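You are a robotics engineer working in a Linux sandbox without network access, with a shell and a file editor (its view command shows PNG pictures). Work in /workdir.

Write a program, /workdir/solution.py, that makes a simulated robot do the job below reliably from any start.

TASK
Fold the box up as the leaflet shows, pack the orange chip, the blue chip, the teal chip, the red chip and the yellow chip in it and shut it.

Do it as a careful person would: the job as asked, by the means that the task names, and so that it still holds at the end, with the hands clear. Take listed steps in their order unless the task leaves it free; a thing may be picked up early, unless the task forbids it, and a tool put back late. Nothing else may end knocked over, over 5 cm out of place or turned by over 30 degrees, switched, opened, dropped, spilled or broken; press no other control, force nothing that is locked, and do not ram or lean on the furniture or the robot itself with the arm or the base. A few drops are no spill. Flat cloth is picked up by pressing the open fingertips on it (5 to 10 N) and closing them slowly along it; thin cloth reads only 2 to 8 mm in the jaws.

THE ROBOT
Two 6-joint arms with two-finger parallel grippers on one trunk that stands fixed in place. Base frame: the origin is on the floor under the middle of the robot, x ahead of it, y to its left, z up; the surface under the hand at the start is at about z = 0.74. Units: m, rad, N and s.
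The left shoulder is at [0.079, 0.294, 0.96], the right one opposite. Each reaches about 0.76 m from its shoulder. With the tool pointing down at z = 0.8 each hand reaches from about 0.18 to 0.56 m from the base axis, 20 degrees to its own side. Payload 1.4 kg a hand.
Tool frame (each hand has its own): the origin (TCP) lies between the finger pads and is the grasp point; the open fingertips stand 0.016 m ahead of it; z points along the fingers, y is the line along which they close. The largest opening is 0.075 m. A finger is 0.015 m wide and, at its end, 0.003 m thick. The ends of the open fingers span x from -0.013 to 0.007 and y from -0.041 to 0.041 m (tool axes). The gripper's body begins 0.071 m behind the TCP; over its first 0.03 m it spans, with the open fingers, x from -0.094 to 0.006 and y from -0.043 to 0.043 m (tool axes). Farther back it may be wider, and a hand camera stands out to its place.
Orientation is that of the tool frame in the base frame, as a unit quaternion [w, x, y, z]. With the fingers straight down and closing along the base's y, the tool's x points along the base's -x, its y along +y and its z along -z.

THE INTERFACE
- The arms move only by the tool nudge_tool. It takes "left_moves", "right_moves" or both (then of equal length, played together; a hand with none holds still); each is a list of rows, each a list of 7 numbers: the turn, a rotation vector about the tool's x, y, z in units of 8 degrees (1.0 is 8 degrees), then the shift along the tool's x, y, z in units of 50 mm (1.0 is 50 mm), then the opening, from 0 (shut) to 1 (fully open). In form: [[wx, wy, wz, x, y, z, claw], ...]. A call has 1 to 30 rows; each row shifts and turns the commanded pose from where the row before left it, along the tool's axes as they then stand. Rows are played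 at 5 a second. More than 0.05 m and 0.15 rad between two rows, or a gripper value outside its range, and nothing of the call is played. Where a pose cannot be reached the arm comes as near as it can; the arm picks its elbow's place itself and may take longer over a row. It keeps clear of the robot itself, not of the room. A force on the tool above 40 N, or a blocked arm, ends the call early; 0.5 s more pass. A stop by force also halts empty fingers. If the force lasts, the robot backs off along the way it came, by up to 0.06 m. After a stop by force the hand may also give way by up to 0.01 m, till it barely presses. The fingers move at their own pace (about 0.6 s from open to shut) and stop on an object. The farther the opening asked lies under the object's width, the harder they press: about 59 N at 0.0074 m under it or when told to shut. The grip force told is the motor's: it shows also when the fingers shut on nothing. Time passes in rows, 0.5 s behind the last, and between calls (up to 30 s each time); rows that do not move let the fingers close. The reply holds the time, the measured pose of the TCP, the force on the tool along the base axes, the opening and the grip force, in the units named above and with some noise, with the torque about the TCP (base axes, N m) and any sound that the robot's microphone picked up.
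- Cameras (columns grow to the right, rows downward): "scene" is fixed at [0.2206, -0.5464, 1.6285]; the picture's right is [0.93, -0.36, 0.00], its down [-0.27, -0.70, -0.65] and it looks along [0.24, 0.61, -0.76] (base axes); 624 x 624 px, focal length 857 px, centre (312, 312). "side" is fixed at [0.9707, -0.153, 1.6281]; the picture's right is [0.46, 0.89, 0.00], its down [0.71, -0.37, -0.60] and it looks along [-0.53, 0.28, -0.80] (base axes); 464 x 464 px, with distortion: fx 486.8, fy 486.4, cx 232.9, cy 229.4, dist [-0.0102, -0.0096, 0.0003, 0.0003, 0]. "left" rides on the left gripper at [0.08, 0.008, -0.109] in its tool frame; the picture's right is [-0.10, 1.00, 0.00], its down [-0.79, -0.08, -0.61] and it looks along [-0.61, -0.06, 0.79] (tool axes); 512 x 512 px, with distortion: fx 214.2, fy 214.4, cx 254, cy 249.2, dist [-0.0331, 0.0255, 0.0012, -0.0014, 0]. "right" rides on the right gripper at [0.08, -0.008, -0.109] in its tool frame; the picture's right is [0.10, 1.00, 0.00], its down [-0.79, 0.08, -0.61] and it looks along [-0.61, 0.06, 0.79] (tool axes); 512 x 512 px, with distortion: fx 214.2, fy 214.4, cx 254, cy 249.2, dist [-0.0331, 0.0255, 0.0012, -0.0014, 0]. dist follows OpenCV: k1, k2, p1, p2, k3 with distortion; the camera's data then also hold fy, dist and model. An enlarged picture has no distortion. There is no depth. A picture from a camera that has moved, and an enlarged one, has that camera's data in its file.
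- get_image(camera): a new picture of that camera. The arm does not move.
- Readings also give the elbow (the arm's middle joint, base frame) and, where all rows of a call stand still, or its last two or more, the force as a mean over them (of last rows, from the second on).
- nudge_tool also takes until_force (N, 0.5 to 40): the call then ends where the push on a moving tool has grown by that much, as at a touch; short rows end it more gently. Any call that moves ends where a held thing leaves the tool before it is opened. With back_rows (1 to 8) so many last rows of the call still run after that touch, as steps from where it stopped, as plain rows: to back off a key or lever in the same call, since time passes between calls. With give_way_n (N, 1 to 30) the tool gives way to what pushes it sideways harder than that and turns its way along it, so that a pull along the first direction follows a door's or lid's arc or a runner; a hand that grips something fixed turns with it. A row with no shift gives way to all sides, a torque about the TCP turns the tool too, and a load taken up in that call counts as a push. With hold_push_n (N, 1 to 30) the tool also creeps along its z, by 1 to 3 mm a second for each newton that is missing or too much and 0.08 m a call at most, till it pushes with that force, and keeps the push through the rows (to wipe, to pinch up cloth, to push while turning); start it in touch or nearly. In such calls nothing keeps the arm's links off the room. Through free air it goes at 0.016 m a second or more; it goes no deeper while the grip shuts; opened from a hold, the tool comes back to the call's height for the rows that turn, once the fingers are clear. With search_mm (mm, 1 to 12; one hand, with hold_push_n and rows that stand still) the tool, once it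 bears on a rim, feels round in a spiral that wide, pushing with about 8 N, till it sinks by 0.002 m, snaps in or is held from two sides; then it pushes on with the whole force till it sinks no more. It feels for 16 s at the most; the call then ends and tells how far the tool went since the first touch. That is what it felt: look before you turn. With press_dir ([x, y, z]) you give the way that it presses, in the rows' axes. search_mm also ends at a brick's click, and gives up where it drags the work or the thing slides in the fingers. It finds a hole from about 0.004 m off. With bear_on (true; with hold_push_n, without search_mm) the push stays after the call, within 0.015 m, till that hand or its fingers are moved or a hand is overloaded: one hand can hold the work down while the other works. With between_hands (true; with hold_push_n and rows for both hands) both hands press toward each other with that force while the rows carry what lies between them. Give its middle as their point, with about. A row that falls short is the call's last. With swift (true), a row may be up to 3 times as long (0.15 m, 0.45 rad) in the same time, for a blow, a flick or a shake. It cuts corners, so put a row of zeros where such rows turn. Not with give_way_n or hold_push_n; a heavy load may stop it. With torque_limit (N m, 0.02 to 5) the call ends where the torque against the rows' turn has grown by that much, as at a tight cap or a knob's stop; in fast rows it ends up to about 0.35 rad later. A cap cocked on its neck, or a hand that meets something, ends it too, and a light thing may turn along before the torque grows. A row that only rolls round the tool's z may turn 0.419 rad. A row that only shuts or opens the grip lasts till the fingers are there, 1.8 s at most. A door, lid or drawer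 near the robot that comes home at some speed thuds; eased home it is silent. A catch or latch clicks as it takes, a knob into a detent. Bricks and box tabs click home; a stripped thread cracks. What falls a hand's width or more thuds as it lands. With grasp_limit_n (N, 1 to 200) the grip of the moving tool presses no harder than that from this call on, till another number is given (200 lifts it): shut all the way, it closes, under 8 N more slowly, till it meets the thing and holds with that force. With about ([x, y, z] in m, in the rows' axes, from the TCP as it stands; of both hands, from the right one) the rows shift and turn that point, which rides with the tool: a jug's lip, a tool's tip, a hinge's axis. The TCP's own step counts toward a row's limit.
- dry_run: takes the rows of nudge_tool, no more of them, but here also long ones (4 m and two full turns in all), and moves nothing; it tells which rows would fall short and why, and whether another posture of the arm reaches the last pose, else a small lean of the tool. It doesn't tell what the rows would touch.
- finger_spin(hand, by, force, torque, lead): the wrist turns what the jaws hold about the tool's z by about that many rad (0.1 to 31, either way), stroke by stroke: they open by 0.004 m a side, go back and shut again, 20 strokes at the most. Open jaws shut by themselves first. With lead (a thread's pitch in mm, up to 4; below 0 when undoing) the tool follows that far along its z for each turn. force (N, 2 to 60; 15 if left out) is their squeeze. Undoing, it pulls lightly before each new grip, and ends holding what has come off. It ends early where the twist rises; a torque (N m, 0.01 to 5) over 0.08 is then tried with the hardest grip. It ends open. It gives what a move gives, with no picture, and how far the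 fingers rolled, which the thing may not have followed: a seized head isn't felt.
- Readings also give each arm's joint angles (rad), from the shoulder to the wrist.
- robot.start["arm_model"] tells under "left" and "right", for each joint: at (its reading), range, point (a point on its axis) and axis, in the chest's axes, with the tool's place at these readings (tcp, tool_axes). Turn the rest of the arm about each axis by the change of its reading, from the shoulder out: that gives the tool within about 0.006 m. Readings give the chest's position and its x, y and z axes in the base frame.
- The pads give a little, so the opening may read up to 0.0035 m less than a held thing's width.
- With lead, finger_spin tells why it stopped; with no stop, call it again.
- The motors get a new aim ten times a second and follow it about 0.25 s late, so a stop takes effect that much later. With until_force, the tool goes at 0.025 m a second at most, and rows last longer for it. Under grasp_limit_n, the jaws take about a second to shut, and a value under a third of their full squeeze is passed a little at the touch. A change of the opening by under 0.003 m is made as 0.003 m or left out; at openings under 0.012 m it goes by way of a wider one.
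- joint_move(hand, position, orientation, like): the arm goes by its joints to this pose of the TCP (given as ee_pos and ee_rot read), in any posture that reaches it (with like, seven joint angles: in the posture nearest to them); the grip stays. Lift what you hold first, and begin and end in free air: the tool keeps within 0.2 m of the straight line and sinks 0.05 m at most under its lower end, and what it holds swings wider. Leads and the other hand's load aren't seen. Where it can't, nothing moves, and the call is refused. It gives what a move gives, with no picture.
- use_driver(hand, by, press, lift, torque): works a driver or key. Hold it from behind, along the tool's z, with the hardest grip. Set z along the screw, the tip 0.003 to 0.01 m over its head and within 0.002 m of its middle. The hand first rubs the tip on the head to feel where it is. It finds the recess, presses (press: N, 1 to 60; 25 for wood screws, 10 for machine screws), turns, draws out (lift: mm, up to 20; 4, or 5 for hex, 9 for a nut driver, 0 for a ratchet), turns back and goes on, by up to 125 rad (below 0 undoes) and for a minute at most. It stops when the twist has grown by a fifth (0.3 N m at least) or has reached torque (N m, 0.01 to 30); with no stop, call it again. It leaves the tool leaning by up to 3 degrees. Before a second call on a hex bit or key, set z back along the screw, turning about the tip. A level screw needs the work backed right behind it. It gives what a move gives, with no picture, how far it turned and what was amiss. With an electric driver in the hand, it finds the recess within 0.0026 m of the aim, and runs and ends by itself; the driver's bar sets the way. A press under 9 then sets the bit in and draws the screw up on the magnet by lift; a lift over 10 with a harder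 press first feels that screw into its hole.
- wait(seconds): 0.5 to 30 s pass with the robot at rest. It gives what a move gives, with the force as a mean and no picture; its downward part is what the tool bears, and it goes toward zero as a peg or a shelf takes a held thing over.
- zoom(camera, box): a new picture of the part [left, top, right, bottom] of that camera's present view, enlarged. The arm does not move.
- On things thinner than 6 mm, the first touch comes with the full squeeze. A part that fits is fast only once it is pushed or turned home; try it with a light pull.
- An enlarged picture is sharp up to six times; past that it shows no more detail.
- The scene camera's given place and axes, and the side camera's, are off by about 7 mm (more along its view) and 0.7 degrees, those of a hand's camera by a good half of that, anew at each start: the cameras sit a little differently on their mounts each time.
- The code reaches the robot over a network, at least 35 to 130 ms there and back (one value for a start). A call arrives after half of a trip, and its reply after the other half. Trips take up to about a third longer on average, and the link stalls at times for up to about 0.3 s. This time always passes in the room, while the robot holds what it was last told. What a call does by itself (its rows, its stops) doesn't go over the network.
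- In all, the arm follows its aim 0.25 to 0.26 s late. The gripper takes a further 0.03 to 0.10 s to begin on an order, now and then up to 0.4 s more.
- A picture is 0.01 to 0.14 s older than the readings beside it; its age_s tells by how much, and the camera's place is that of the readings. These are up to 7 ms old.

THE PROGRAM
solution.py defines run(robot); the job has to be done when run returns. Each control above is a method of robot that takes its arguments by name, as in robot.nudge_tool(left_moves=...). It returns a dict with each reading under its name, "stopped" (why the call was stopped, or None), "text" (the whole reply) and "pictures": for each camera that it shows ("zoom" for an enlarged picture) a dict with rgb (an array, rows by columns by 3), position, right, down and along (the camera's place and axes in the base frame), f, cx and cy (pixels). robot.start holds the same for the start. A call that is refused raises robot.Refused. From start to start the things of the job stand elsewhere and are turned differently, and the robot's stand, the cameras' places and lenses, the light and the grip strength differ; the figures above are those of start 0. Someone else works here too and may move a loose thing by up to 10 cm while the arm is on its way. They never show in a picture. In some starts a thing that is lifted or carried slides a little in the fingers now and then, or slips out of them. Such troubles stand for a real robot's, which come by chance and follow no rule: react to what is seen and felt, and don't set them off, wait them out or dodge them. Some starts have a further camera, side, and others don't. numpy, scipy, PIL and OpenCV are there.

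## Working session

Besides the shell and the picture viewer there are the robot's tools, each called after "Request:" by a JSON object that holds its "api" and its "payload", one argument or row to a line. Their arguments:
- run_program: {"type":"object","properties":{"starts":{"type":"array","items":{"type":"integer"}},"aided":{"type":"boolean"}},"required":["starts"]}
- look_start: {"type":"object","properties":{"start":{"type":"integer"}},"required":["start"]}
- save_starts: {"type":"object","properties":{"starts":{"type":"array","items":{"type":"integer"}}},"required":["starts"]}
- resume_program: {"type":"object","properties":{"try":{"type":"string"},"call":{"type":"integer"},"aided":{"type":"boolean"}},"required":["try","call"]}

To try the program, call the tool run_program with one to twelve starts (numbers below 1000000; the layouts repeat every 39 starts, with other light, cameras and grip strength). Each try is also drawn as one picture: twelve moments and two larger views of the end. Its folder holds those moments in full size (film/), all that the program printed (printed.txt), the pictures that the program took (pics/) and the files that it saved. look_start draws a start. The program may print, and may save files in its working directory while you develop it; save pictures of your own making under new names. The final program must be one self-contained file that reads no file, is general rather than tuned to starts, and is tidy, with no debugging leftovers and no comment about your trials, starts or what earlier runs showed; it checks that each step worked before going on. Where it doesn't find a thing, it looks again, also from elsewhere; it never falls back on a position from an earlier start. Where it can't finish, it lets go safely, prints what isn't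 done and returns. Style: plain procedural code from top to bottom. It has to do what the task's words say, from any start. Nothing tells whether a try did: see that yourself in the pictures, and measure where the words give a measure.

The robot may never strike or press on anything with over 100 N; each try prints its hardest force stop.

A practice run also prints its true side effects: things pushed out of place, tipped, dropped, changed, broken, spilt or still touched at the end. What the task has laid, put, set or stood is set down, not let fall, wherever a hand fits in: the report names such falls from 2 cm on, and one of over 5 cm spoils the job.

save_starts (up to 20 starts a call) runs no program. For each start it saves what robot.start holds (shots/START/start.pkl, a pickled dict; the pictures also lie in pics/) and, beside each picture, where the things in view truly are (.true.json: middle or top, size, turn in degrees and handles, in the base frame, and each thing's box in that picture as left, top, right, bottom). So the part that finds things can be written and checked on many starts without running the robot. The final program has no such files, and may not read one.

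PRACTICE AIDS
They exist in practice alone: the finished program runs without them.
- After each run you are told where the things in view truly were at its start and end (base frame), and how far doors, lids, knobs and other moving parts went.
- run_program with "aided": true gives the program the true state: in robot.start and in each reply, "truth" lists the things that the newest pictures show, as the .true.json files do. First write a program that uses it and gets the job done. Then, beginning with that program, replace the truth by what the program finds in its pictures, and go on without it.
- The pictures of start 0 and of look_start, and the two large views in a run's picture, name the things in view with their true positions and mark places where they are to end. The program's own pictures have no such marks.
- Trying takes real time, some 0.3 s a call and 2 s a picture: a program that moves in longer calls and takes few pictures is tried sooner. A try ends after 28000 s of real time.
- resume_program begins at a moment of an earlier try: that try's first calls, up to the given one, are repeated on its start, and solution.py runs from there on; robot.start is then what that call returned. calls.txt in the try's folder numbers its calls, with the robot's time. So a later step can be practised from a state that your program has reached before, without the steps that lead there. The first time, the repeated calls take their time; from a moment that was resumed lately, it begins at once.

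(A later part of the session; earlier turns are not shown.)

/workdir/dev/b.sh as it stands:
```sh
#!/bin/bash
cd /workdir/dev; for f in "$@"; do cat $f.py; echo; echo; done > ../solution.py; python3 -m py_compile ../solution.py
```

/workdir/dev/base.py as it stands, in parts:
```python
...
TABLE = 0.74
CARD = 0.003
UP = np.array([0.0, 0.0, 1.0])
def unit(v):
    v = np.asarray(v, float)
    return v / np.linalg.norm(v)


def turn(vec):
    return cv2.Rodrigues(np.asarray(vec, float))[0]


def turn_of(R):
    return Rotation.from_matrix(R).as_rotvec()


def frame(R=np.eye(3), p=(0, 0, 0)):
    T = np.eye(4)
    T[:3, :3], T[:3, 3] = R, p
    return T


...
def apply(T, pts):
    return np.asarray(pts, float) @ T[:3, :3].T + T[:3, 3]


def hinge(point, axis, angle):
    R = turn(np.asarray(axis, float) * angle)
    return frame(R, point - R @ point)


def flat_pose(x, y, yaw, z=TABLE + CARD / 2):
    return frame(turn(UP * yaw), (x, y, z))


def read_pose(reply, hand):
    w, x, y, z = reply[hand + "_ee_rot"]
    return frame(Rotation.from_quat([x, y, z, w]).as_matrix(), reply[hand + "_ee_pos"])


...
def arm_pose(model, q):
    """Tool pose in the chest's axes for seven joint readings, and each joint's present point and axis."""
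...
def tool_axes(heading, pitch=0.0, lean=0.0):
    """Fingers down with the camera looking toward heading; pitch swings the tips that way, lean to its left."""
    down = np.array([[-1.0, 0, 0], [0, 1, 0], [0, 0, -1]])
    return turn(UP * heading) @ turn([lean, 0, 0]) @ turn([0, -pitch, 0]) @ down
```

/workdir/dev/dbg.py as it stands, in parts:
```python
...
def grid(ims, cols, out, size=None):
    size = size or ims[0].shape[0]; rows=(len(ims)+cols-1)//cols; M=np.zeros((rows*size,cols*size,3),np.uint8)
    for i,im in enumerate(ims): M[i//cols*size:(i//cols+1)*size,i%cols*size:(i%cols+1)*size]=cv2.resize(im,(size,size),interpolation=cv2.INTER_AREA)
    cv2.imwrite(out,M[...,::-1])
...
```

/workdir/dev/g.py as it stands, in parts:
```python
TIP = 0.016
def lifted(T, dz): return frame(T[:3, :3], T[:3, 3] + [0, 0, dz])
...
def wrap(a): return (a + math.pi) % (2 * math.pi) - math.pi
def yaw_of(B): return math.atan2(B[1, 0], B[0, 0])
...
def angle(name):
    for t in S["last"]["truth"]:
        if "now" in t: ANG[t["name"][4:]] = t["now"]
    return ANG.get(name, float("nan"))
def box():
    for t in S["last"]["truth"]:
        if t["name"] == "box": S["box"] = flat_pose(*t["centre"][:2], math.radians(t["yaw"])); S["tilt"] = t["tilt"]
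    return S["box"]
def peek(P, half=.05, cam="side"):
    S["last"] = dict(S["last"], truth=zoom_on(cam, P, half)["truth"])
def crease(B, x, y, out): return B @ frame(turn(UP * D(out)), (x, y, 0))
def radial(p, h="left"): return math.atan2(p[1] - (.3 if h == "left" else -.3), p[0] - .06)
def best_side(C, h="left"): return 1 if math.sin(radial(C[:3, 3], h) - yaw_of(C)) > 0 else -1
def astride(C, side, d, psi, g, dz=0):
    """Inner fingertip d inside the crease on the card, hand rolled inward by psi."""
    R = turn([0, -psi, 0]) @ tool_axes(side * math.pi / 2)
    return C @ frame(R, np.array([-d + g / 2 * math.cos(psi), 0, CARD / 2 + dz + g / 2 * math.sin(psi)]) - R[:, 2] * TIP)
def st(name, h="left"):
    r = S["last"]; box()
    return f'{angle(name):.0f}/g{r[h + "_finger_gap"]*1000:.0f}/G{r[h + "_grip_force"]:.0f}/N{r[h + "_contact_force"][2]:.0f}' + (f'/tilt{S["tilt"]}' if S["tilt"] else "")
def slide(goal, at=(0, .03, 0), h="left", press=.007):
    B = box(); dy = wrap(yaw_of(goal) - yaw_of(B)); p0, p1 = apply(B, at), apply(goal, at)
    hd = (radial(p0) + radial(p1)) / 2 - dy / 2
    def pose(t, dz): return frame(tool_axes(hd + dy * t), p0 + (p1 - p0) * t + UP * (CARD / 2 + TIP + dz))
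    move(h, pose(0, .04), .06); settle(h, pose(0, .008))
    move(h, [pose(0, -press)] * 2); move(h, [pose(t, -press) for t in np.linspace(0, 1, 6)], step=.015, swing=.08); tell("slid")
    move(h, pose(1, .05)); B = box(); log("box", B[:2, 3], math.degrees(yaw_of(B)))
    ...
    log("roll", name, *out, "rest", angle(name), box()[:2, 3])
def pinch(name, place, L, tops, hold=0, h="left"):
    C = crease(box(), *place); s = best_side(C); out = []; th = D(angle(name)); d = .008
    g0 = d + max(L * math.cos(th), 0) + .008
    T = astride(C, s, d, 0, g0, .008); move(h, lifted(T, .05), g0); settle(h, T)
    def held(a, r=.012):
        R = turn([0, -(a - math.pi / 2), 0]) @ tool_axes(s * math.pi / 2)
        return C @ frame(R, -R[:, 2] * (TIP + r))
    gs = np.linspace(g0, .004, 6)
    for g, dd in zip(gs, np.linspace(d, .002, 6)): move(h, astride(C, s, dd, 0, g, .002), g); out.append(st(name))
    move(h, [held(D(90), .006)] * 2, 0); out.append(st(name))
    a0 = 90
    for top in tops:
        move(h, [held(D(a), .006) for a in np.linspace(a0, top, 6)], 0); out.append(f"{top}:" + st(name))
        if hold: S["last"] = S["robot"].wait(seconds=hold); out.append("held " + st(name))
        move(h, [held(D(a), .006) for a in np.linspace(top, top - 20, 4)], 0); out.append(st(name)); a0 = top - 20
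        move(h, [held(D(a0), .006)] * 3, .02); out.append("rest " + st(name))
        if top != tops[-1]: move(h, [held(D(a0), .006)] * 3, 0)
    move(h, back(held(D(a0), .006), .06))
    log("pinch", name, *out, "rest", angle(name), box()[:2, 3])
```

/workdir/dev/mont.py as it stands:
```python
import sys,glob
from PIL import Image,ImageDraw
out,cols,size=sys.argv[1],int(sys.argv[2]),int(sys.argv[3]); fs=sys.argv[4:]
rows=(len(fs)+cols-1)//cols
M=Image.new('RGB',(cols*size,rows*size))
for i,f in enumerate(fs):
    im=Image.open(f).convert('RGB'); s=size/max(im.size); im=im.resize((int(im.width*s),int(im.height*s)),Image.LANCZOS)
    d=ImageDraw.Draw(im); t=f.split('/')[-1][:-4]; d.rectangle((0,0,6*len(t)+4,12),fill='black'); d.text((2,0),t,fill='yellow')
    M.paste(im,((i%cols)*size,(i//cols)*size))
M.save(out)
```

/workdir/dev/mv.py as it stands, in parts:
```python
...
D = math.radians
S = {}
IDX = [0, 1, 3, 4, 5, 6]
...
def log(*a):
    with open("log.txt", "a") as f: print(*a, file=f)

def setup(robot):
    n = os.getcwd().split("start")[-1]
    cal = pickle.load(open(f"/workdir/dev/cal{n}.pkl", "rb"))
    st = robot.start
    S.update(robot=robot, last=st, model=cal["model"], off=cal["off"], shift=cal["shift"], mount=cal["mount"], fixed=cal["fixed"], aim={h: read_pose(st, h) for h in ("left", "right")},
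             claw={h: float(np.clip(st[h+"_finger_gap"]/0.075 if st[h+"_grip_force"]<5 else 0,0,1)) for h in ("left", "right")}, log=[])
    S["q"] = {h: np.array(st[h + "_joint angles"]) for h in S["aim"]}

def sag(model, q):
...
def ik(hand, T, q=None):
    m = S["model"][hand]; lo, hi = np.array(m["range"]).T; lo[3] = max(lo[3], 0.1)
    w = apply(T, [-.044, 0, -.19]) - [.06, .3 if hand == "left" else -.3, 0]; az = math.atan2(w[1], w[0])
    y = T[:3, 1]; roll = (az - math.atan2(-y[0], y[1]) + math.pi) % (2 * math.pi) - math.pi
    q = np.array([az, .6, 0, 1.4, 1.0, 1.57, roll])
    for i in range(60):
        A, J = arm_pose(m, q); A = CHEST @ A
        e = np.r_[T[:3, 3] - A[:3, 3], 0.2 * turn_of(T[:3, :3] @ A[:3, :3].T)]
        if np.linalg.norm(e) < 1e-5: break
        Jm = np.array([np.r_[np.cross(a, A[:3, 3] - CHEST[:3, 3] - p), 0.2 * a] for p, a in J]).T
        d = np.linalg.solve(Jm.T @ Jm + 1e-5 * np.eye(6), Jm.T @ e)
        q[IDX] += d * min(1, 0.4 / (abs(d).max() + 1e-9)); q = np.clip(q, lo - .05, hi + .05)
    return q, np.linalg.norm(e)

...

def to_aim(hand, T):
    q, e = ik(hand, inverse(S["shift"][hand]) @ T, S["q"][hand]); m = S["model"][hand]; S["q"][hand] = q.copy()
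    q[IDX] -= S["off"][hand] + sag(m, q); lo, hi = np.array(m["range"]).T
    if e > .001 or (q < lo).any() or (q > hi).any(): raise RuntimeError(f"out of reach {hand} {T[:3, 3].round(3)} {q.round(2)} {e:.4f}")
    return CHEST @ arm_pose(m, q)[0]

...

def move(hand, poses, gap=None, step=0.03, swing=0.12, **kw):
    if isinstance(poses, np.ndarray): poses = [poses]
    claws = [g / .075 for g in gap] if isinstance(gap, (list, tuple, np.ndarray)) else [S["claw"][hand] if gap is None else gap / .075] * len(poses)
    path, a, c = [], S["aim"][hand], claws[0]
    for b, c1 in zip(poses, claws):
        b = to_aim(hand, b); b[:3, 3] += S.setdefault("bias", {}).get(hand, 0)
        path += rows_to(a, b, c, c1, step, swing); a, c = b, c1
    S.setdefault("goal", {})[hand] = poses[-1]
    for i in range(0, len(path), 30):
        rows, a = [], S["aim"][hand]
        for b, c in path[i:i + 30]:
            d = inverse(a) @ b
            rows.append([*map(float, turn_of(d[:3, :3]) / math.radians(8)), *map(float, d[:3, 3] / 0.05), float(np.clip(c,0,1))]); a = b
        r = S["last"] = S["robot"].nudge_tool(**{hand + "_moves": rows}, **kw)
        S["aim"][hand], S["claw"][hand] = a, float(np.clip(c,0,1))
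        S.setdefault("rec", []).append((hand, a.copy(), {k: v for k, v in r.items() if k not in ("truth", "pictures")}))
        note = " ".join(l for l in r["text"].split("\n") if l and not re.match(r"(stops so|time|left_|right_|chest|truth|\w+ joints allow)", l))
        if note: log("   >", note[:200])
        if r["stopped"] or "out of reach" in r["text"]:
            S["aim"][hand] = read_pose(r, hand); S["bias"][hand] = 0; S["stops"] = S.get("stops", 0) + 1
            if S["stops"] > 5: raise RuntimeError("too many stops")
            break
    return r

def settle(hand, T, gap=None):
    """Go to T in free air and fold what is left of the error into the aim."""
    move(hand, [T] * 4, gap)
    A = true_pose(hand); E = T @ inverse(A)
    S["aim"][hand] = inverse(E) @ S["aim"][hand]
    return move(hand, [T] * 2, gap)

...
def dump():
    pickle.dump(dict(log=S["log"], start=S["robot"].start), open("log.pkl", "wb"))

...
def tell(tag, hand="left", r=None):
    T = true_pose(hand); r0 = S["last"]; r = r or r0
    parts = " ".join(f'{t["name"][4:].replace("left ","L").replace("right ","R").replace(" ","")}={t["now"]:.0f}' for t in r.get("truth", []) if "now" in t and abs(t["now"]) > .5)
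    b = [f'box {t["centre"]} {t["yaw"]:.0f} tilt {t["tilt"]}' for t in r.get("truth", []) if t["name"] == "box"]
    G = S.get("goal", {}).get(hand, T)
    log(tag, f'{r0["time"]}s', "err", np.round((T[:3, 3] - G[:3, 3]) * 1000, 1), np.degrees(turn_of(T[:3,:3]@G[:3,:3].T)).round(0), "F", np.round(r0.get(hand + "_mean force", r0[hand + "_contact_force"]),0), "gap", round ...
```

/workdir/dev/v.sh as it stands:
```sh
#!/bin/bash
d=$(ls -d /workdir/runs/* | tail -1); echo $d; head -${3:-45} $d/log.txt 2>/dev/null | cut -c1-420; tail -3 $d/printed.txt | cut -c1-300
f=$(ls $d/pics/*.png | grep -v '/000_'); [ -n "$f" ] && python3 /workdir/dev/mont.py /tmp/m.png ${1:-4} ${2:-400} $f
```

```bash
cd /workdir/dev; cat > /tmp/k.py <<'EOF'
for f in 'base mv see dbg'.split(): exec(open(f'/workdir/dev/{f}.py').read())
import glob
d=sorted(glob.glob('/workdir/runs/*'))[-1]; rec=pickle.load(open(d+'/rec.pkl','rb')); cal=pickle.load(open('cal12.pkl','rb')); S['model']=cal['model']
X=[];Y=[]
for h,a,r in rec:
    if h+'_mean force' not in r: continue
    q=np.array(r[h+'_joint angles']); T,J=arm_pose(S['model'][h],q)
    Jm=np.array([np.r_[np.cross(ax,T[:3,3]-p),ax] for p,ax in J]).T
    A=read_pose(r,h); e=np.r_[A[:3,3]-a[:3,3],turn_of(A[:3,:3]@a[:3,:3].T)]
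    dq=np.linalg.solve(Jm,e); tau=Jm.T@np.r_[r[h+'_mean force'],r[h+'_moment']]
    X.append(dq);Y.append(tau)
X=np.array(X);Y=np.array(Y)
for j in range(6):
    c=np.polyfit(X[:,j],Y[:,j],1); print(j,c,np.std(Y[:,j]-np.polyval(c,X[:,j])),np.std(Y[:,j]))
print(np.c_[np.degrees(X),Y][:22])
print(rec[5][2]['text'][:900])
EOF
python3 /tmp/k.py; ./v.sh 4 400 25 | cut -c1-120
```

```text
0 [221.24   0.04] 0.38769161263733926 0.6098020526158686
1 [245.55  -0.21] 1.3584291048487733 2.0726191707372577
2 [99.02 -0.66] 0.777481632304253 0.9066254820316436
3 [11.59  0.14] 0.49706297759844115 0.5450614212086948
4 [10.23  0.05] 0.19320002787817278 0.25086883440317204
5 [ 7.35 -0.03] 0.05307890492179918 0.0942813373901075
[[ 0.05 -0.12 -0.4   0.57 -0.41  0.18 -0.06 -0.43 -0.2   0.07 -0.06  0.03]
 [-0.04 -0.23 -0.14  0.42 -0.41  0.21  0.09 -0.17  0.34  0.44 -0.05  0.01]
 [-0.03 -0.46 -0.04  0.54 -0.41  0.22 -0.07 -1.82 -0.88  0.21 -0.09  0.03]
 [ 0.01 -0.63 -0.29  1.12 -0.36  0.27 -0.14 -3.28 -0.93  0.92 -0.08 -0.07]
 [-0.02 -0.31 -0.22  0.68 -0.47  0.24  0.07 -1.54  0.36  1.12 -0.08 -0.05]
 [ 0.01 -0.08 -0.13  0.26 -0.41  0.15 -0.06 -1.86 -2.13 -0.9  -0.08  0.09]
 [-0.06 -0.5  -0.16  1.07 -0.3   0.47 -0.41 -1.98 -0.43  0.66  0.02  0.01]
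 [-0.02 -0.7   0.    0.59  0.86  0.21 -0.77 -2.26 -0.11  1.09  0.23 -0.13]
 [-0.01 -0.44 -0.38  1.25  0.24 -0.89 -0.69 -3.8  -2.63 -0.31  0.19 -0.12]
 [ 0.15 -0.3  -0.51  1.07 -0.95  0.96  0.38 -2.88 -1.75 -0.02 -0.29  0.11]
 [-0.05 -0.36 -0.05  0.55 -0.68 -0.54 -0.   -0.2  -0.09  0.13  0.01 -0.06]
 [-0.12 -0.39 -0.18  0.53 -0.76 -0.43 -0.09 -0.25  0.05  0.23  0.05 -0.06]
 [ 0.03 -0.65 -0.11  0.86 -0.11 -0.5   0.32 -1.89 -0.68  0.58  0.18 -0.11]
 [ 0.   -0.89 -0.31  1.46 -0.07 -0.48  1.02 -3.8  -1.77  0.9   0.18 -0.13]
 [ 0.14 -0.44 -0.23  1.09  0.14 -0.5   0.72 -2.8  -1.75  0.28  0.22 -0.06]
 [-0.01 -0.06 -0.21  0.64  0.17 -0.54  0.86 -1.48 -1.38 -0.28 -0.17  0.07]
 [ 0.16 -0.49 -0.25  1.36  0.39 -0.47  0.74 -1.89 -0.47  0.82  0.09 -0.12]
 [ 0.02 -0.38 -0.11  1.38  1.14 -0.69  0.45 -2.29 -2.16 -0.34  0.29 -0.02]
 [ 0.12 -0.54  0.34  1.43  0.44 -0.56 -0.25 -0.83  0.7   1.16  0.32 -0.19]
 [ 0.24 -0.24 -0.07  2.09  0.75  0.32  1.04 -2.14 -1.76 -0.13 -0.06  0.08]
 [ 0.09 -0.12 -0.23  0.64  0.78  0.35  0.04 -0.54 -0.17  0.02  0.2  -0.09]
 [ 0.02 -0.38  0.12  0.62  0.72  0.22  0.09 -1.21 -0.15  0.09  0.31 -0.03]]
time: 9.8
left_ee_pos: [0.3889, 0.1204, 0.7577]
left_ee_rot: [-0.006, -0.019, 1.0, 0.024]
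left_contact_force: [-3.2, 2.3, 6.2]
left_mean force: [-3.47, 1.58, 6.29]
left_moment: [-0.01, -0.09, 0.03]
left_finger_gap: 0.0
left_grip_force: 39.7
left_joint angles: [0.461, 0.82, 0.0, 1.592, 0.763, 1.609, 0.499]
left_elbow: [0.2513, 0.2049, 1.1401]
right_ee_pos: [0.3387, -0.2667, 0.9536]
right_ee_rot: [0.003, -0.003, 1.0, 0.004]
right_contact_force: [-0.7, 0.6, -0.5]
right_mean force: [0.13, 0.02, -0.08]
right_moment: [-0.01, -0.01, 0.01]
right_finger_gap: 0.075
right_grip_force: 0.0
right_joint angles: [0.099, 0.199, 0.0, 1.71, 1.227, 1.562, 0.094]
right_elbow: [0.1322, -0.293, 1.219]
left joints allow a turn about the tool's z of: [2.618, -1.571]
chest position: [-0.0003, -0.0, 0.9599]
chest axes: [[1.0, 0.0, 0.0001], [0.0, 1.0, 0.0], [-0.0001, 0.0, 1.0]]
/workdir/runs/024_start12
-0.002 5.3s err [-0.2 -1.1  2.3] [-0.  0.  0.] F [-1.  0.  1.] gap 0.0 38.8   box [0.392, 0.09, 0.741] 3 tilt 0
-0.005 6.8s err [-0.6 -1.   3.5] [-0.  0.  0.] F [ 0. -0.  5.] gap 0.0 38.9   box [0.392, 0.09, 0.741] 3 tilt 0
-0.008 8.3s err [-0.8 -1.1  5.7] [-0.  0.  0.] F [-2.  1. 10.] gap 0.0 39.3   box [0.392, 0.09, 0.741] 3 tilt 0
-0.005 9.8s err [-0.6 -1.3  3.2] [-0.  0.  0.] F [-3.  2.  6.] gap 0.0 39.7   box [0.392, 0.09, 0.741] 3 tilt 0
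-0.002 11.2s err [-0.3 -1.4  1.2] [-0.  0.  0.] F [ 4. -2.  3.] gap 0.0 39.3   box [0.392, 0.09, 0.741] 3 tilt 0
-0.002 22.8s err [-0.3 -1.3  2.3] [-1.  0. -0.] F [-0.  0.  1.] gap 0.0 39.4   box [0.392, 0.09, 0.741] 3 tilt 0
-0.005 24.3s err [-0.2 -0.1  4.5] [-0.  0. -0.] F [-0. -1.  7.] gap 0.0 38.9   box [0.392, 0.09, 0.742] 3 tilt 0
-0.008 25.7s err [-0.1  0.1  6.8] [ 0.  0. -0.] F [ 0. -4. 14.] gap 0.0 39.2   box [0.392, 0.09, 0.742] 3 tilt 0
-0.005 27.2s err [-0.6  0.3  4.3] [ 0.  1. -1.] F [ 1. -3.  9.] gap 0.0 39.2   box [0.391, 0.091, 0.742] 3 tilt 0
-0.002 28.7s err [-0.2  1.   1.9] [ 0.  0. -0.] F [ 1. -4.  4.] gap 0.0 39.5   box [0.391, 0.091, 0.742] 3 tilt 0
-0.002 41.9s err [-0.7  2.6  2.3] [ 1. -0.  0.] F [-2.  1.  4.] gap 0.0 38.6   box [0.389, 0.099, 0.741] 3 tilt 0
-0.005 43.4s err [1.4 2.3 4.5] [ 1. -1.  1.] F [-4.  2.  7.] gap 0.0 38.7   box [0.392, 0.099, 0.741] 3 tilt 0
-0.008 45.0s err [3.5 2.2 7. ] [ 1. -2.  1.] F [-5.  1.  9.] gap 0.0 39.1   box [0.394, 0.098, 0.741] 3 tilt 0
-0.005 46.4s err [3.4 1.9 4.8] [ 1. -2.  1.] F [-2.  0.  5.] gap 0.0 39.4   box [0.394, 0.098, 0.741] 3 tilt 0
-0.002 47.9s err [3.7 2.  2.6] [ 1. -2.  1.] F [ 1. -1. -1.] gap 0.0 38.8   box [0.394, 0.098, 0.741] 3 tilt 0
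-0.002 62.4s err [-4.3  2.4  3.2] [ 1.  1. -0.] F [-3. -1. 14.] gap 0.0 39.2   box [0.396, 0.096, 0.742] 3 tilt 0
-0.005 63.9s err [-4.2  2.9  5.2] [ 1.  1. -0.] F [-10.  -3.  28.] gap 0.0 39.4   box [0.396, 0.096, 0.742] 3 tilt 0
-0.008 65.3s err [-6.2  3.4  5.2] [ 1.  2. -1.] F [-9. -5. 33.] gap 0.0 39.4   box [0.396, 0.096, 0.742] 3 tilt 0
-0.005 66.8s err [-4.1  2.9  5.2] [ 1.  1. -1.] F [-10.  -3.  30.] gap 0.0 39.1   box [0.396, 0.096, 0.742] 3 tilt 0
-0.002 68.2s err [-3.8  2.8  2.8] [ 1.  1. -1.] F [-8. -2. 21.] gap 0.0 39.4   box [0.396, 0.096, 0.742] 3 tilt 0
-0.002 81.2s err [-1.5  1.2  3.4] [1. 0. 0.] F [-0.  0.  2.] gap 0.0 39.4   box [0.397, 0.097, 0.742] 3 tilt 0
-0.005 82.7s err [-2.   0.8  5.9] [1. 1. 0.] F [-1.  1.  7.] gap 0.0 39.3   box [0.396, 0.096, 0.742] 3 tilt 0
-0.008 84.2s err [-3.   0.5  8.9] [0. 1. 1.] F [0. 1. 9.] gap 0.0 39.4   box [0.396, 0.096, 0.742] 3 tilt 0
-0.005 85.6s err [-2.9  0.6  6.2] [0. 1. 1.] F [4. 1. 6.] gap 0.0 39.0   box [0.396, 0.096, 0.742] 3 tilt 0
-0.002 87.0s err [-4.4 -0.3  3.5] [0. 1. 1.] F [5. 1. 2.] gap 0.0 39.7   box [0.394, 0.096, 0.742] 3 tilt 0
```

```bash
cd /workdir/dev; cat > e4.py <<'EOF'
def run(robot):
    setup(robot); h = "left"; rng = np.random.default_rng(0)
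    for p, hd, pitch, lean in (((.42, .45), 0, 0, 0), ((.33, .45), 0, 0, 35), ((.45, .45), -60, 0, 35), ((.45, .5), 40, 30, 0), ((.32, .45), 0, -25, -20), ((.45, .45), 0, 35, 0)):
        R = tool_axes(D(hd), D(pitch), D(lean)); P = np.array([*p, TABLE]); T = frame(R, P - R[:, 2] * TIP)
        move(h, lifted(T, .04), 0); move(h, [lifted(T, .01)] * 4); dz = 0
        for k in range(14):
            dz -= .003; r = move(h, [lifted(T, dz)] * 4)
            if r["left_mean force"][2] > 22: break
        for k in range(8): move(h, [frame(T[:3, :3] @ turn(rng.normal(0, .04, 3)), T[:3, 3] + [*rng.normal(0, .005, 2), dz * .7])] * 4)
        move(h, lifted(T, .04))
    pickle.dump(S["rec"], open("rec.pkl", "wb"))
EOF
./b.sh base mv g e4
```

```text
(no output)
```

Request:
{"api": "run_program", "payload": {
  "starts": [12]
}}

```text
start 12: the program ran to its end; ended at 140 s after 90 calls; force stops 1, the hardest at 40 N; side effects: none; picture: runs/025_start12/film.png
truly, at the start (base frame, m): box middle [0.392, 0.09, 0.741], turned 3.0 degrees; orange chip middle [0.257, -0.189, 0.757], turned -89.0 degrees; box inside top [0.392, 0.092, 0.743], turned 3.0 degrees; blue chip middle [0.297, -0.281, 0.757], turned -94.0 degrees; teal chip middle [0.345, -0.193, 0.757], turned -92.0 degrees; red chip middle [0.385, -0.284, 0.757], turned -88.0 degrees; yellow chip middle [0.433, -0.196, 0.757], turned -95.0 degrees; chip board middle [0.343, -0.238, 0.744], turned -92.0 degrees; box left front ear middle [0.278, -0.011, 0.741], turned to -0.0 degrees (shut 90.0, open 0.0); box left side middle [0.273, 0.083, 0.741], turned to 0.0 degrees (shut 90.0, open 0.0); box front wall middle [0.397, -0.002, 0.741], turned to -0.0 degrees (shut 90.0, open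 0.0); box wall top middle [0.398, -0.028, 0.741], turned to -0.0 degrees (shut 90.0, open 0.0); box inner wall middle [0.4, -0.053, 0.741], turned to 0.0 degrees (shut 90.0, open 0.0); box left back ear middle [0.268, 0.174, 0.741], turned to 0.0 degrees (shut 90.0, open 0.0); yellow cloth middle [0.461, -0.409, 0.757], its own corners [[0.449, -0.427, 0.754], [0.337, -0.405, 0.749], [0.501, -0.349, 0.741], [0.576, -0.455, 0.741]], 28% lying open; box back wall middle [0.386, 0.182, 0.741], turned to -0.0 degrees (shut 90.0, open 0.0)
truly, at the end (base frame, m): box middle [0.392, 0.09, 0.741], turned 3.0 degrees; orange chip middle [0.257, -0.189, 0.757], turned -89.0 degrees; box inside top [0.392, 0.092, 0.743], turned 3.0 degrees; blue chip middle [0.297, -0.281, 0.757], turned -94.0 degrees; teal chip middle [0.345, -0.193, 0.757], turned -92.0 degrees; red chip middle [0.385, -0.284, 0.757], turned -88.0 degrees; yellow chip middle [0.433, -0.196, 0.757], turned -95.0 degrees; box lid flap middle [0.377, 0.35, 0.741], turned to 0.0 degrees (shut 90.0, open 0.0); box right lid wing middle [0.49, 0.277, 0.741], turned to 0.0 degrees (shut 90.0, open 0.0); box lid middle [0.381, 0.268, 0.741], turned to 0.0 degrees (shut 90.0, open 0.0); chip board middle [0.343, -0.238, 0.744], turned -92.0 degrees; box left lid wing middle [0.273, 0.264, 0.741], turned to 0.0 degrees (shut 90.0, open 0.0); yellow cloth middle [0.461, -0.409, 0.757], its own corners [[0.449, -0.427, 0.754], [0.337, -0.405, 0.749], [0.501, -0.349, 0.741], [0.576, -0.455, 0.741]], 28% lying open; box right back ear middle [0.505, 0.188, 0.741], turned to 0.0 degrees (shut 90.0, open 0.0); box back wall middle [0.386, 0.182, 0.741], turned to -0.0 degrees (shut 90.0, open 0.0); box inner wall middle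 [0.4, -0.053, 0.741], turned to 0.0 degrees (shut 90.0, open 0.0)
truly, parts that move: box left front ear turns from 90 (shut) to 0 (open) degrees: -0 at the start, -0 to -0 on the way, -0 at the end; box left side turns from 90 (shut) to 0 (open) degrees: 0 at the start, 0 to 0 on the way, 0 at the end; box front wall turns from 90 (shut) to 0 (open) degrees: -0 at the start, -0 to -0 on the way, -0 at the end; box wall top turns from 90 (shut) to 0 (open) degrees: -0 at the start, -0 to -0 on the way, -0 at the end; box inner wall turns from 90 (shut) to 0 (open) degrees: 0 at the start, 0 to 0 on the way, 0 at the end; box left back ear turns from 90 (shut) to 0 (open) degrees: 0 at the start, 0 to 0 on the way, 0 at the end; box back wall turns from 90 (shut) to 0 (open) degrees: -0 at the start, -0 to -0 on the way, -0 at the end; box lid flap turns from 90 (shut) to 0 (open) degrees: 0 at the start, 0 to 0 on the way, 0 at the end
```

```bash
cd /workdir/dev; cat >> /tmp/k.py <<'EOF'
import matplotlib; matplotlib.use('Agg'); import matplotlib.pyplot as plt
f,a=plt.subplots(2,3,figsize=(12,7))
for j in range(6): a.flat[j].scatter(X[:,j],Y[:,j],c=np.arange(len(X)),s=12); a.flat[j].grid()
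plt.savefig('/tmp/k.png',dpi=80)
EOF
python3 /tmp/k.py | head -6; ls -la /tmp/k.png
```

```text
0 [310.6   -0.05] 0.5575507538672527 1.6236176484605769
1 [360.92   0.06] 1.338438479216444 2.6373315670914166
2 [126.2   -1.22] 1.4919654301983067 1.7612895585206534
3 [12.28  0.22] 0.45222541505748565 0.5571692256895182
4 [13.69  0.13] 0.20067746182022053 0.3031291055128062
5 [7.6  0.01] 0.07284647944512447 0.12706968438758456Traceback (most recent call last):
  File "/tmp/k.py", line 17, in <module>
    import matplotlib; matplotlib.use('Agg'); import matplotlib.pyplot as plt
    ^^^^^^^^^^^^^^^^^
ModuleNotFoundError: No module named 'matplotlib'
ls: cannot access '/tmp/k.png': No such file or directory
```

```bash
cd /workdir/dev; sed -i '/matplotlib/,$d' /tmp/k.py; cat >> /tmp/k.py <<'EOF'
im=np.full((600,1200,3),255,np.uint8)
for j in range(6):
    ox,oy=j%3*400+200,j//3*300+150; sx=180/abs(X[:,j]).max(); sy=135/abs(Y[:,j]).max()
    cv2.line(im,(ox-190,oy),(ox+190,oy),(0,0,0)); cv2.line(im,(ox,oy-140),(ox,oy+140),(0,0,0))
    cv2.putText(im,f"J{j+1} {abs(X[:,j]).max():.3f}rad {abs(Y[:,j]).max():.1f}Nm",(ox-190,oy-125),0,.5,(0,0,0))
    for i,(x,y) in enumerate(zip(X[:,j],Y[:,j])): cv2.circle(im,(int(ox+x*sx),int(oy-y*sy)),3,tuple(map(int,cv2.applyColorMap(np.uint8([[255*i/len(X)]]),cv2.COLORMAP_JET)[0,0])),-1)
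cv2.imwrite('/tmp/k.png',im)
EOF
python3 /tmp/k.py >/dev/null
```

```text
(no output)
```

View /tmp/k.png

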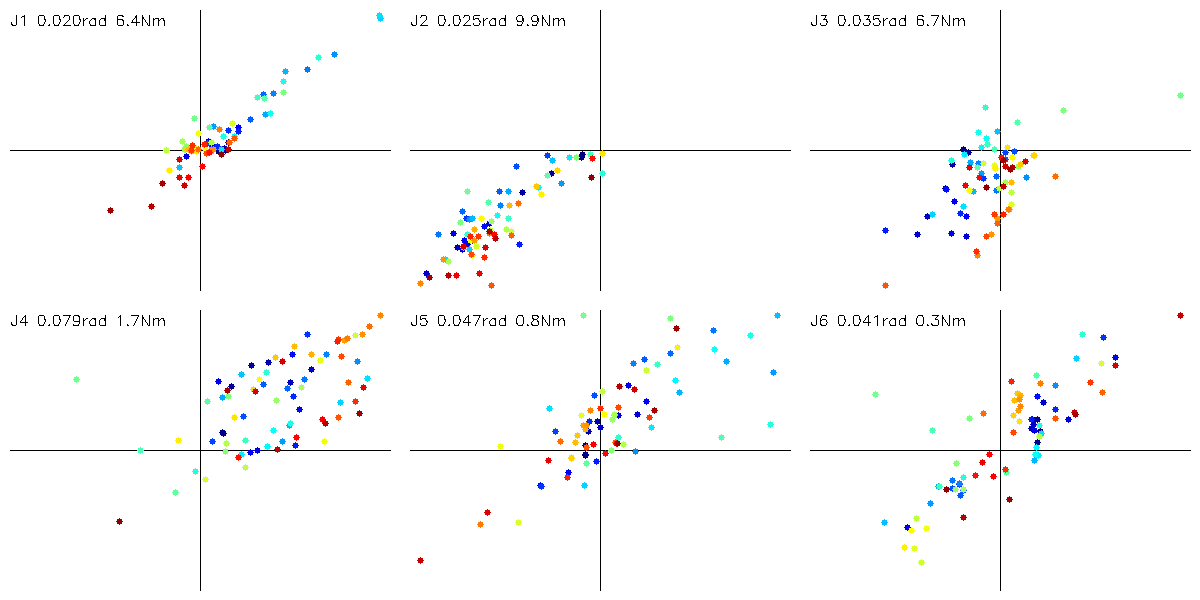

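```bash
cd /workdir/dev; python3 - <<'EOF'
s=open('mv.py').read()
s=s.replace('''def to_aim(hand, T):
''','''SOFT = np.array([.0038, .0035, .005, .06, .057, .1])
def to_aim(hand, T, load=None):
''')
s=s.replace('''    q[IDX] -= S["off"][hand] + sag(m, q); lo''','''    A, J = arm_pose(m, q)
    give = 0 if load is None else SOFT * [np.cross(apply(A, load[1]) - p, load[0]) @ a for p, a in J]
    q[IDX] -= S["off"][hand] + sag(m, q) + give; lo''')
s=s.replace('''def move(hand, poses, gap=None, step=0.03, swing=0.12, **kw):''','''def move(hand, poses, gap=None, load=None, step=0.03, swing=0.12, **kw):''')
s=s.replace('''    for b, c1 in zip(poses, claws):
        b = to_aim(hand, b);''','''    for b, c1, ld in zip(poses, claws, load if isinstance(load, list) else [load] * len(poses)):
        b = to_aim(hand, b, ld);''')
open('mv.py','w').write(s)
s=open('g.py').read()
s=s[:s.index('def slide(')]+'''def slide(goal, at=(0, .03, 0), h="left", N=12):
    B = box(); dy = wrap(yaw_of(goal) - yaw_of(B)); p0, p1 = apply(B, at), apply(goal, at)
    hd = (radial(p0) + radial(p1)) / 2 - dy / 2; way = unit(p1 - p0)
    def pose(t, dz=0): return frame(tool_axes(hd + dy * t), p0 + (p1 - p0) * t + UP * (CARD / 2 + TIP + dz))
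    move(h, pose(0, .04), .07); settle(h, pose(0, .008)); tip = (.004, 0, TIP)
    move(h, [pose(0)] * 2 + [pose(t) for t in np.linspace(0, 1, 6)] + [pose(1)] * 2, load=[(N * UP, tip)] * 2 + [(N * UP - .4 * N * way, tip)] * 8, step=.02, swing=.1); tell("slid")
    move(h, [pose(1), pose(1, .05)]); B = box(); log("box", B[:2, 3], math.degrees(yaw_of(B)))
def inner_tip(s, g, N): return (N * UP, (.004, s * g / 2, TIP))
def first(name, place, L, N=22, d=.009, h="left", tops=((5, 10, 15, 20, 25),)):
    C = crease(box(), *place); s = best_side(C); out = []
    def at(d, r, th, dz=0):
        a = math.atan2(r * math.sin(D(th)) - CARD, d + r * math.cos(D(th))); g = math.hypot(r * math.sin(D(th)) - CARD, d + r * math.cos(D(th)))
        return astride(C, s, d, a, g, dz), g
    def go(d, e, th, n=1):
        T, g = at(d, L + e, th); move(h, [T] * n, g, inner_tip(s, g if th else 0, N)); out.append(st(name)); return g
    T, g = at(d + .006, L + .004, 0, .008)
    move(h, lifted(T, .05), g); settle(h, T, g)
    go(d + .006, .004, 0, 3); go(d + .003, .001, 0); go(d + .0015, -.0005, 0); g = go(d, -.002, 2)
    for ths in tops:
        Ts = [at(d, L - .001, th)[0] for th in ths]; move(h, Ts, g, inner_tip(s, g, N)); out.append(st(name))
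    move(h, [lifted(Ts[-1], .004)], g + .01); move(h, lifted(Ts[-1], .04), .07)
    log("first", name, *out, "rest", angle(name))
def roll(name, place, L, d=.02, top=45, N=22, pre=.004, more=.006, h="left", parts=4, limit=None):
    C = crease(box(), *place); s = best_side(C); out = []; th = D(angle(name))
    g0 = d + L * math.cos(th); psi0 = -max(0, .010 - L * math.sin(th)) * .3 / g0
    depth = L * math.sin(th - psi0) - d * math.sin(psi0)
    def gap(psi): return d * math.cos(psi) + math.sqrt(max(L * L - (depth + d * math.sin(psi)) ** 2, 1e-4))
    T = astride(C, s, d + .003, psi0, g0 + .007, .008)
    move(h, lifted(T, .05), g0 + .007); settle(h, T)
    move(h, [lifted(T, -.008)] * 3, load=inner_tip(s, g0, N)); out.append(st(name)); kw = dict(grasp_limit_n=limit) if limit else {}
    g = 0 if limit else g0 - pre; move(h, [astride(C, s, d, psi0, g0)] * 2, g, inner_tip(s, g0, N), **kw); out.append(st(name))
    for part in np.array_split(np.arange(psi0 + D(5), D(top), D(5)), parts):
        Ts, gs = [], []
        for psi in part:
            want = gap(psi) - pre - more * psi / D(45)
            if want < g - .002: g = min(g - .0031, want)
            Ts.append(astride(C, s, d, psi, gap(psi) - more * psi / D(45) * .7)); gs.append(g)
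        move(h, Ts, gs, inner_tip(s, gap(psi), N)); out.append(f"{math.degrees(psi):.0f}:" + st(name))
    g = min(.075, gap(psi) + .015); kw = dict(grasp_limit_n=200) if limit else {}
    move(h, [astride(C, s, d, psi - D(15), g, .002)], g, **kw); move(h, astride(C, s, d, 0, .075, .06), .075)
    log("roll", name, *out, "rest", angle(name), box()[:2, 3])
'''+s[s.index('def pinch('):]
open('g.py','w').write(s)
EOF
cat > e4.py <<'EOF'
def run(robot):
    setup(robot); box()
    slide(flat_pose(.40, .25, 0))
    for name, place, L, goal, kw in (("left side", (-.0965, 0, 180), .045, None, {}), ("right side", (.0965, 0, 0), .045, (.34, .25), dict(parts=1)),
                               ("right lid wing", (.0923, .19, 0), .037, (.34, .15), dict(limit=14)), ("lid flap", (0, .2422, 90), .0366, (.38, .10), dict(parts=1, more=.01))):
        if goal: slide(flat_pose(*goal, 0), at=(0, .1, 0))
        peek(crease(box(), *place)[:3, 3])
        first(name, place, L)
        for k in range(2):
            if angle(name) > 50 or angle(name) < 2: break
            roll(name, place, L, **kw)
    peek(box()[:3, 3], .25)
EOF
./b.sh base mv g e4; python3 - <<'EOF'
exec(open('/workdir/dev/base.py').read())
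for s in (1,-1): print(s, tool_axes(s*math.pi/2)[:,1].round(2))
EOF
```

```text
1 [-1.  0.  0.]
-1 [1. 0. 0.]
```

Request:
{"api": "run_program", "payload": {
  "starts": [12],
  "aided": true
}}

```text
start 12: the program crashed; ended at 118 s after 75 calls; force stops 1, the hardest at 40 N; side effects: none; picture: runs/026_start12/film.png
truly, at the start (base frame, m): box middle [0.392, 0.09, 0.741], turned 3.0 degrees; orange chip middle [0.257, -0.189, 0.757], turned -89.0 degrees; box inside top [0.392, 0.092, 0.743], turned 3.0 degrees; blue chip middle [0.297, -0.281, 0.757], turned -94.0 degrees; teal chip middle [0.345, -0.193, 0.757], turned -92.0 degrees; red chip middle [0.385, -0.284, 0.757], turned -88.0 degrees; yellow chip middle [0.433, -0.196, 0.757], turned -95.0 degrees; chip board middle [0.343, -0.238, 0.744], turned -92.0 degrees; box left front ear middle [0.278, -0.011, 0.741], turned to -0.0 degrees (shut 90.0, open 0.0); box left side middle [0.273, 0.083, 0.741], turned to 0.0 degrees (shut 90.0, open 0.0); box front wall middle [0.397, -0.002, 0.741], turned to -0.0 degrees (shut 90.0, open 0.0); box wall top middle [0.398, -0.028, 0.741], turned to -0.0 degrees (shut 90.0, open 0.0); box inner wall middle [0.4, -0.053, 0.741], turned to 0.0 degrees (shut 90.0, open 0.0); box left back ear middle [0.268, 0.174, 0.741], turned to 0.0 degrees (shut 90.0, open 0.0); yellow cloth middle [0.461, -0.409, 0.757], its own corners [[0.449, -0.427, 0.754], [0.337, -0.405, 0.749], [0.501, -0.349, 0.741], [0.576, -0.455, 0.741]], 28% lying open; box back wall middle [0.386, 0.182, 0.741], turned to -0.0 degrees (shut 90.0, open 0.0)
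truly, at the end (base frame, m): box middle [0.331, 0.157, 0.742], turned 2.0 degrees; orange chip middle [0.257, -0.189, 0.757], turned -89.0 degrees; box inside top [0.331, 0.159, 0.743], turned 2.0 degrees; blue chip middle [0.297, -0.281, 0.757], turned -94.0 degrees; teal chip middle [0.345, -0.193, 0.757], turned -92.0 degrees; red chip middle [0.385, -0.284, 0.757], turned -88.0 degrees; yellow chip middle [0.433, -0.196, 0.757], turned -95.0 degrees; box right lid wing middle [0.431, 0.341, 0.75], turned to 28.9 degrees (shut 90.0, open 0.0); box right back ear middle [0.446, 0.252, 0.746], turned to 0.7 degrees (shut 90.0, open 0.0); box lid middle [0.325, 0.335, 0.742], turned to 0.0 degrees (shut 90.0, open 0.0); box lid flap middle [0.322, 0.417, 0.742], turned to 0.8 degrees (shut 90.0, open 0.0); box back wall middle [0.328, 0.249, 0.742], turned to -0.1 degrees (shut 90.0, open 0.0); box right side middle [0.449, 0.161, 0.746], turned to 11.0 degrees (shut 90.0, open 0.0); chip board middle [0.343, -0.238, 0.744], turned -92.0 degrees; box left lid wing middle [0.216, 0.334, 0.742], turned to 0.6 degrees (shut 90.0, open 0.0); yellow cloth middle [0.461, -0.409, 0.757], its own corners [[0.449, -0.427, 0.754], [0.337, -0.405, 0.749], [0.501, -0.349, 0.741], [0.576, -0.455, 0.741]], 28% lying open
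truly, parts that move: box left front ear turns from 90 (shut) to 0 (open) degrees: -0 at the start, -0 to -0 on the way, -0 at the end; box left side turns from 90 (shut) to 0 (open) degrees: 0 at the start, 0 to 1.1 on the way, 0.7 at the end; box front wall turns from 90 (shut) to 0 (open) degrees: -0 at the start, -0 to 0.7 on the way, 0.5 at the end; box wall top turns from 90 (shut) to 0 (open) degrees: -0 at the start, -0 to -0 on the way, -0 at the end; box inner wall turns from 90 (shut) to 0 (open) degrees: 0 at the start, 0 to 0 on the way, -0 at the end; box left back ear turns from 90 (shut) to 0 (open) degrees: 0 at the start, 0 to 1 on the way, 0.8 at the end; box back wall turns from 90 (shut) to 0 (open) degrees: -0 at the start, -0.1 to 0.3 on the way, -0.1 at the end; box right side turns from 90 (shut) to 0 (open) degrees: 0 at the start, 0 to 51.9 on the way, 11 at the end
Traceback (most recent call last):
  File "solution.py", line 346, in run
    roll(name, place, L, **kw)
    ~~~~^^^^^^^^^^^^^^^^^^^^^^
  File "solution.py", line 302, in roll
    move(h, lifted(T, .05), g0 + .007); settle(h, T)
    ~~~~^^^^^^^^^^^^^^^^^^^^^^^^^^^^^^
  File "solution.py", line 193, in move
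    b = to_aim(hand, b, ld); b[:3, 3] += S.setdefault("bias", {}).get(hand, 0)
  File "solution.py", line 180, in to_aim
    if e > .001 or (q < lo).any() or (q > hi).any(): raise RuntimeError(f"out of reach {hand} {T[:3, 3].round(3)} {q.round(2)} {e:.4f}")
                                                     ^^^^^^^^^^^^^^^^^^^^^^^^^^^^^^^^^^^^^^^^^^^^^^^^^^^^^^^^^^^^^^^^^^^^^^^^^^^^^^^^^^^
RuntimeError: out of reach left [0.423 0.35  0.817] [-0.19  0.09  0.    2.44  0.6   1.62 -2.07] 0.5656
```

```bash
cd /workdir/dev; ./v.sh 5 300
```

```text
/workdir/runs/026_start12
slid 8.6s err [ 0.4  2.2 -2.2] [ 0. -0.  0.] F [-1. -5. 12.] gap 69.7 0.0   box [0.4, 0.221, 0.741] 5 tilt 0
box [0.4   0.221] 5.0
first left side 0/g63/G0/N28 0/g60/G6/N25 0/g56/G7/N26 1/g52/G0/N25 1/g51/G0/N23 rest 0.9
slid 33.3s err [ 5.1 -1.9 -2.9] [ 0. -1.  2.] F [ 7. -5. 17.] gap 69.9 0.0  Llidwing=1 Lside=1 lidflap=1 box [0.36, 0.247, 0.741] 4 tilt 0
box [0.358 0.248] 4.0
first right side -0/g64/G0/N24 0/g59/G4/N24 0/g57/G10/N24 2/g55/G15/N25 26/g54/G8/N28 rest 6.7
   > stopped in row 3 (left hand): the force on the tool passed its limit at 40 N (the readings are from after the stop); the commanded pose is now the measured one
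roll right side 7/g73/G0/N3 8/g61/G1/N23 44:52/g44/G1/N15 rest 21.3 [0.341 0.249]
roll right side 0/g69/G0/N26 0/g58/G3/N25 40:10/g38/G0/N25 rest 10.1 [0.352 0.248]
slid 81.7s err [ 0.1  0.6 -1.9] [-0. -0. -0.] F [ 0.  5. 13.] gap 69.7 0.1  Lbackear=1 Rbackear=1 Llidwing=1 Lside=1 Rside=11 lidflap=1 box [0.34, 0.162, 0.741] -2 tilt 0
box [0.34  0.162] -2.0
first right lid wing -0/g56/G0/N27 0/g50/G4/N26 0/g48/G6/N26 1/g48/G15/N25 26/g46/G8/N28 rest 6.7
roll right lid wing 6/g64/G0/N24 6/g63/G12/N24 13:30/g61/G11/N29 23:48/g58/G8/N29 33:56/g46/G5/N23 43:51/g33/G10/N12 rest 28.9 [0.331 0.157]
    if e > .001 or (q < lo).any() or (q > hi).any(): raise RuntimeError(f"out of reach {hand} {T[:3, 3].round(3)} {q.round(2)} {e:.4f}")
                                                     ^^^^^^^^^^^^^^^^^^^^^^^^^^^^^^^^^^^^^^^^^^^^^^^^^^^^^^^^^^^^^^^^^^^^^^^^^^^^^^^^^^^
RuntimeError: out of reach left [0.423 0.35  0.817] [-0.19  0.09  0.    2.44  0.6   1.62 -2.07] 0.5656
```

```bash
cd /workdir/dev; cat > /tmp/i.py <<'EOF'
for f in 'base mv see dbg'.split(): exec(open(f'/workdir/dev/{f}.py').read())
np.set_printoptions(precision=4)
cal=pickle.load(open('cal12.pkl','rb')); S['model']=cal['model']; m=cal['model']['left']
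print(np.array(m['range']))
q=np.array([0,0,0,np.pi/2,np.pi/2,np.pi/2,0]); T,J=arm_pose(m,q); print(T); [print(p,a) for p,a in J]
for hd in (92,-88): print(ik('left',frame(tool_axes(D(hd)),(.423,.35,.817))))
print(np.degrees(cal['off']['left']))
EOF
python3 /tmp/i.py
```

```text
[[-2.5831  3.0194]
 [-1.5359  2.0595]
 [ 0.      0.    ]
 [ 0.0349  3.0543]
 [-1.5359  1.5359]
 [ 0.0349  3.1067]
 [-2.0595  2.0595]]
[[-1.     -0.0001 -0.      0.281 ]
 [-0.0001  1.      0.      0.3001]
 [ 0.      0.     -1.      0.0837]
 [ 0.      0.      0.      1.    ]]
[ 0.06    0.3    -0.0409] [ 0.  0. -1.]
[0.08 0.3  0.  ] [0. 1. 0.]
[0.08  0.3   0.264] [ 0.  1. -0.]
[0.325 0.3   0.324] [ 0.  1. -0.]
[0.3645 0.2999 0.25  ] [ 1. -0. -0.]
[0.325  0.3    0.2147] [ 0. -0.  1.]
(array([-0.2104,  0.0731,  0.    ,  2.4611,  0.5625,  1.5709, -2.1095]), np.float64(0.5678865684265411))
(array([-0.0165,  0.5142,  0.    ,  1.8498,  0.7775,  1.5708, -1.5525]), np.float64(4.1414762502429604e-09))
[-0.4668 -0.5057 -0.2749 -1.9022 -2.5915 -2.4272]
```

```bash
cd /workdir/dev; cat > kin.py <<'EOF'
D = math.radians
SHOULDER = {"left": np.array([0.06, 0.3, 0.96]), "right": np.array([0.06, -0.3, 0.96])}
LOW = np.array([-2.55, -1.5, 0.12, -1.52, 0.06, -2.04])
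HIGH = np.array([2.55, 2.03, 3.03, 1.52, 3.08, 2.04])
# The arm at joint angles HOME, from its shoulder: a point on each axis, the axis, and the tool.
HOME = np.array([0, 0, 1, 1, 1, 0]) * math.pi / 2
JOINTS = np.array([[[0, 0, 0], [0, 0, -1]], [[0.02, 0, 0], [0, 1, 0]], [[0.02, 0, 0.264], [0, 1, 0]],
                   [[0.265, 0, 0.324], [0, 1, 0]], [[0.265, 0, 0.25], [1, 0, 0]], [[0.265, 0, 0.25], [0, 0, 1]]])
TOOL = frame(np.diag([-1.0, 1, -1]), (0.221, 0, 0.0837))


def fk(hand, q):
    """Tool pose for six joint angles, and each joint's present point and axis."""
    T, joints = frame(p=SHOULDER[hand]), []
    for (point, axis), angle in zip(JOINTS, q - HOME):
        joints.append((apply(T, point), T[:3, :3] @ axis))
        T = T @ hinge(point, axis, angle)
    return T @ TOOL, joints


def ik(hand, T):
    """Joint angles for a tool pose, elbow up; None where it is too far."""
    w = apply(T, (-0.044, 0, -0.1663)) - SHOULDER[hand]
    az = math.atan2(w[1], w[0])
    R = turn(UP * -az) @ T[:3, :3]
    pitch, lean = math.atan2(R[0, 2], -R[2, 2]), math.asin(np.clip(R[1, 2], -1, 1))
    x, z = math.hypot(w[0], w[1]) - 0.02 - 0.074 * math.sin(pitch), w[2] + 0.074 * math.cos(pitch)
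    upper, fore, kink = 0.264, math.hypot(0.245, 0.06), math.atan2(0.06, 0.245)
    c = (x * x + z * z - upper ** 2 - fore ** 2) / (2 * upper * fore)
    if abs(c) >= 1:
        return None
    bend = math.acos(c)
    q2 = math.atan2(x, z) - math.atan2(fore * math.sin(bend), upper + fore * math.cos(bend))
    rest = turn([-lean, 0, 0]) @ turn([0, pitch, 0]) @ R
    return np.array([-az, q2, bend + kink, math.pi - pitch - q2 - bend - kink, math.pi / 2 + lean, math.atan2(-rest[0, 1], rest[1, 1])])
EOF
cat > /tmp/i.py <<'EOF'
for f in 'base kin dbg'.split(): exec(open(f'/workdir/dev/{f}.py').read())
import pickle
np.set_printoptions(precision=4)
for n in (0,5,12,20,33):
  st=pickle.load(open(f'/workdir/shots/{n}/start.pkl','rb'))
  for h in ('left','right'):
    q=np.array(st[h+'_joint angles'])[[0,1,3,4,5,6]]; T=read_pose(st,h); A=fk(h,q)[0]
    print(n,h,(A-T)[:3,3]*1000,np.degrees(turn_of(A[:3,:3]@T[:3,:3].T)),ik(h,T)-q, st['chest position'])
q=np.array([.3,.5,1.2,.4,1.0,-1.3]); print(ik('left',fk('left',q)[0])-q)
print(np.array(st['arm_model']['right']['range']).T)
EOF
python3 /tmp/i.py
```

```text
0 left [ 0.1414 -0.2884 -0.2897] [-0.0663  0.0058 -0.0566] [-0.0002 -0.0008 -0.0002  0.0012  0.0011  0.0008] [-0.0001, 0.0001, 0.96]
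0 right [ -0.0673 256.1806  -0.1611] [0.5887 0.1134 1.2   ] [ 0.8934 -0.0021  0.0014 -0.0018 -0.0152  0.8724] [-0.0001, 0.0001, 0.96]
5 left [-0.0507 -0.15    0.003 ] [-0.025  -0.036  -0.0557] [-0.0005  0.0006 -0.0008  0.0009  0.0002  0.0005] [0.0, -0.0001, 0.9602]
5 right [  -0.0329 -247.3367    0.1317] [-0.7465  0.027  -0.9772] [-0.6996  0.0006 -0.0004 -0.0003  0.0084 -0.6826] [0.0, -0.0001, 0.9602]
12 left [ 0.0296 -0.096   0.251 ] [ 0.0207 -0.0627  0.0019] [-0.0006  0.0001  0.001  -0.0007 -0.0011 -0.0006] [-0.0002, -0.0, 0.9599]
12 right [  0.1299 -66.7148   0.0033] [-0.9892  0.0729 -0.6343] [-0.1992 -0.0015  0.0016 -0.0013  0.0162 -0.1882] [-0.0002, -0.0, 0.9599]
20 left [-0.3222 -0.2041  0.2407] [-0.0457 -0.0113 -0.0568] [-0.0008  0.0011 -0.0004 -0.0002  0.0006  0.0002] [0.0, -0.0, 0.9597]
20 right [  0.0738 397.2327  -0.0854] [ 1.3904 -0.0416  1.2071] [ 1.0754 -0.0001 -0.0001  0.001  -0.0185  1.0545] [0.0, -0.0, 0.9597]
33 left [-0.6408 -0.257  -0.1073] [-0.0452  0.0139  0.0008] [-0.0009  0.002  -0.003   0.0009  0.0008 -0.0009] [-0.0, 0.0001, 0.9601]
33 right [  -0.4226 -405.0778   -0.1688] [-1.3156  0.0763 -0.9192] [-1.1711 -0.0004 -0.0003 -0.0009  0.0177 -1.1552] [-0.0, 0.0001, 0.9601]
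[-0.  0.  0. -0.  0.  0.]
[[-2.5831 -1.5359  0.      0.0349 -1.5359  0.0349 -2.0595]
 [ 3.0194  2.0595  0.      3.0543  1.5359  3.1067  2.0595]]
```

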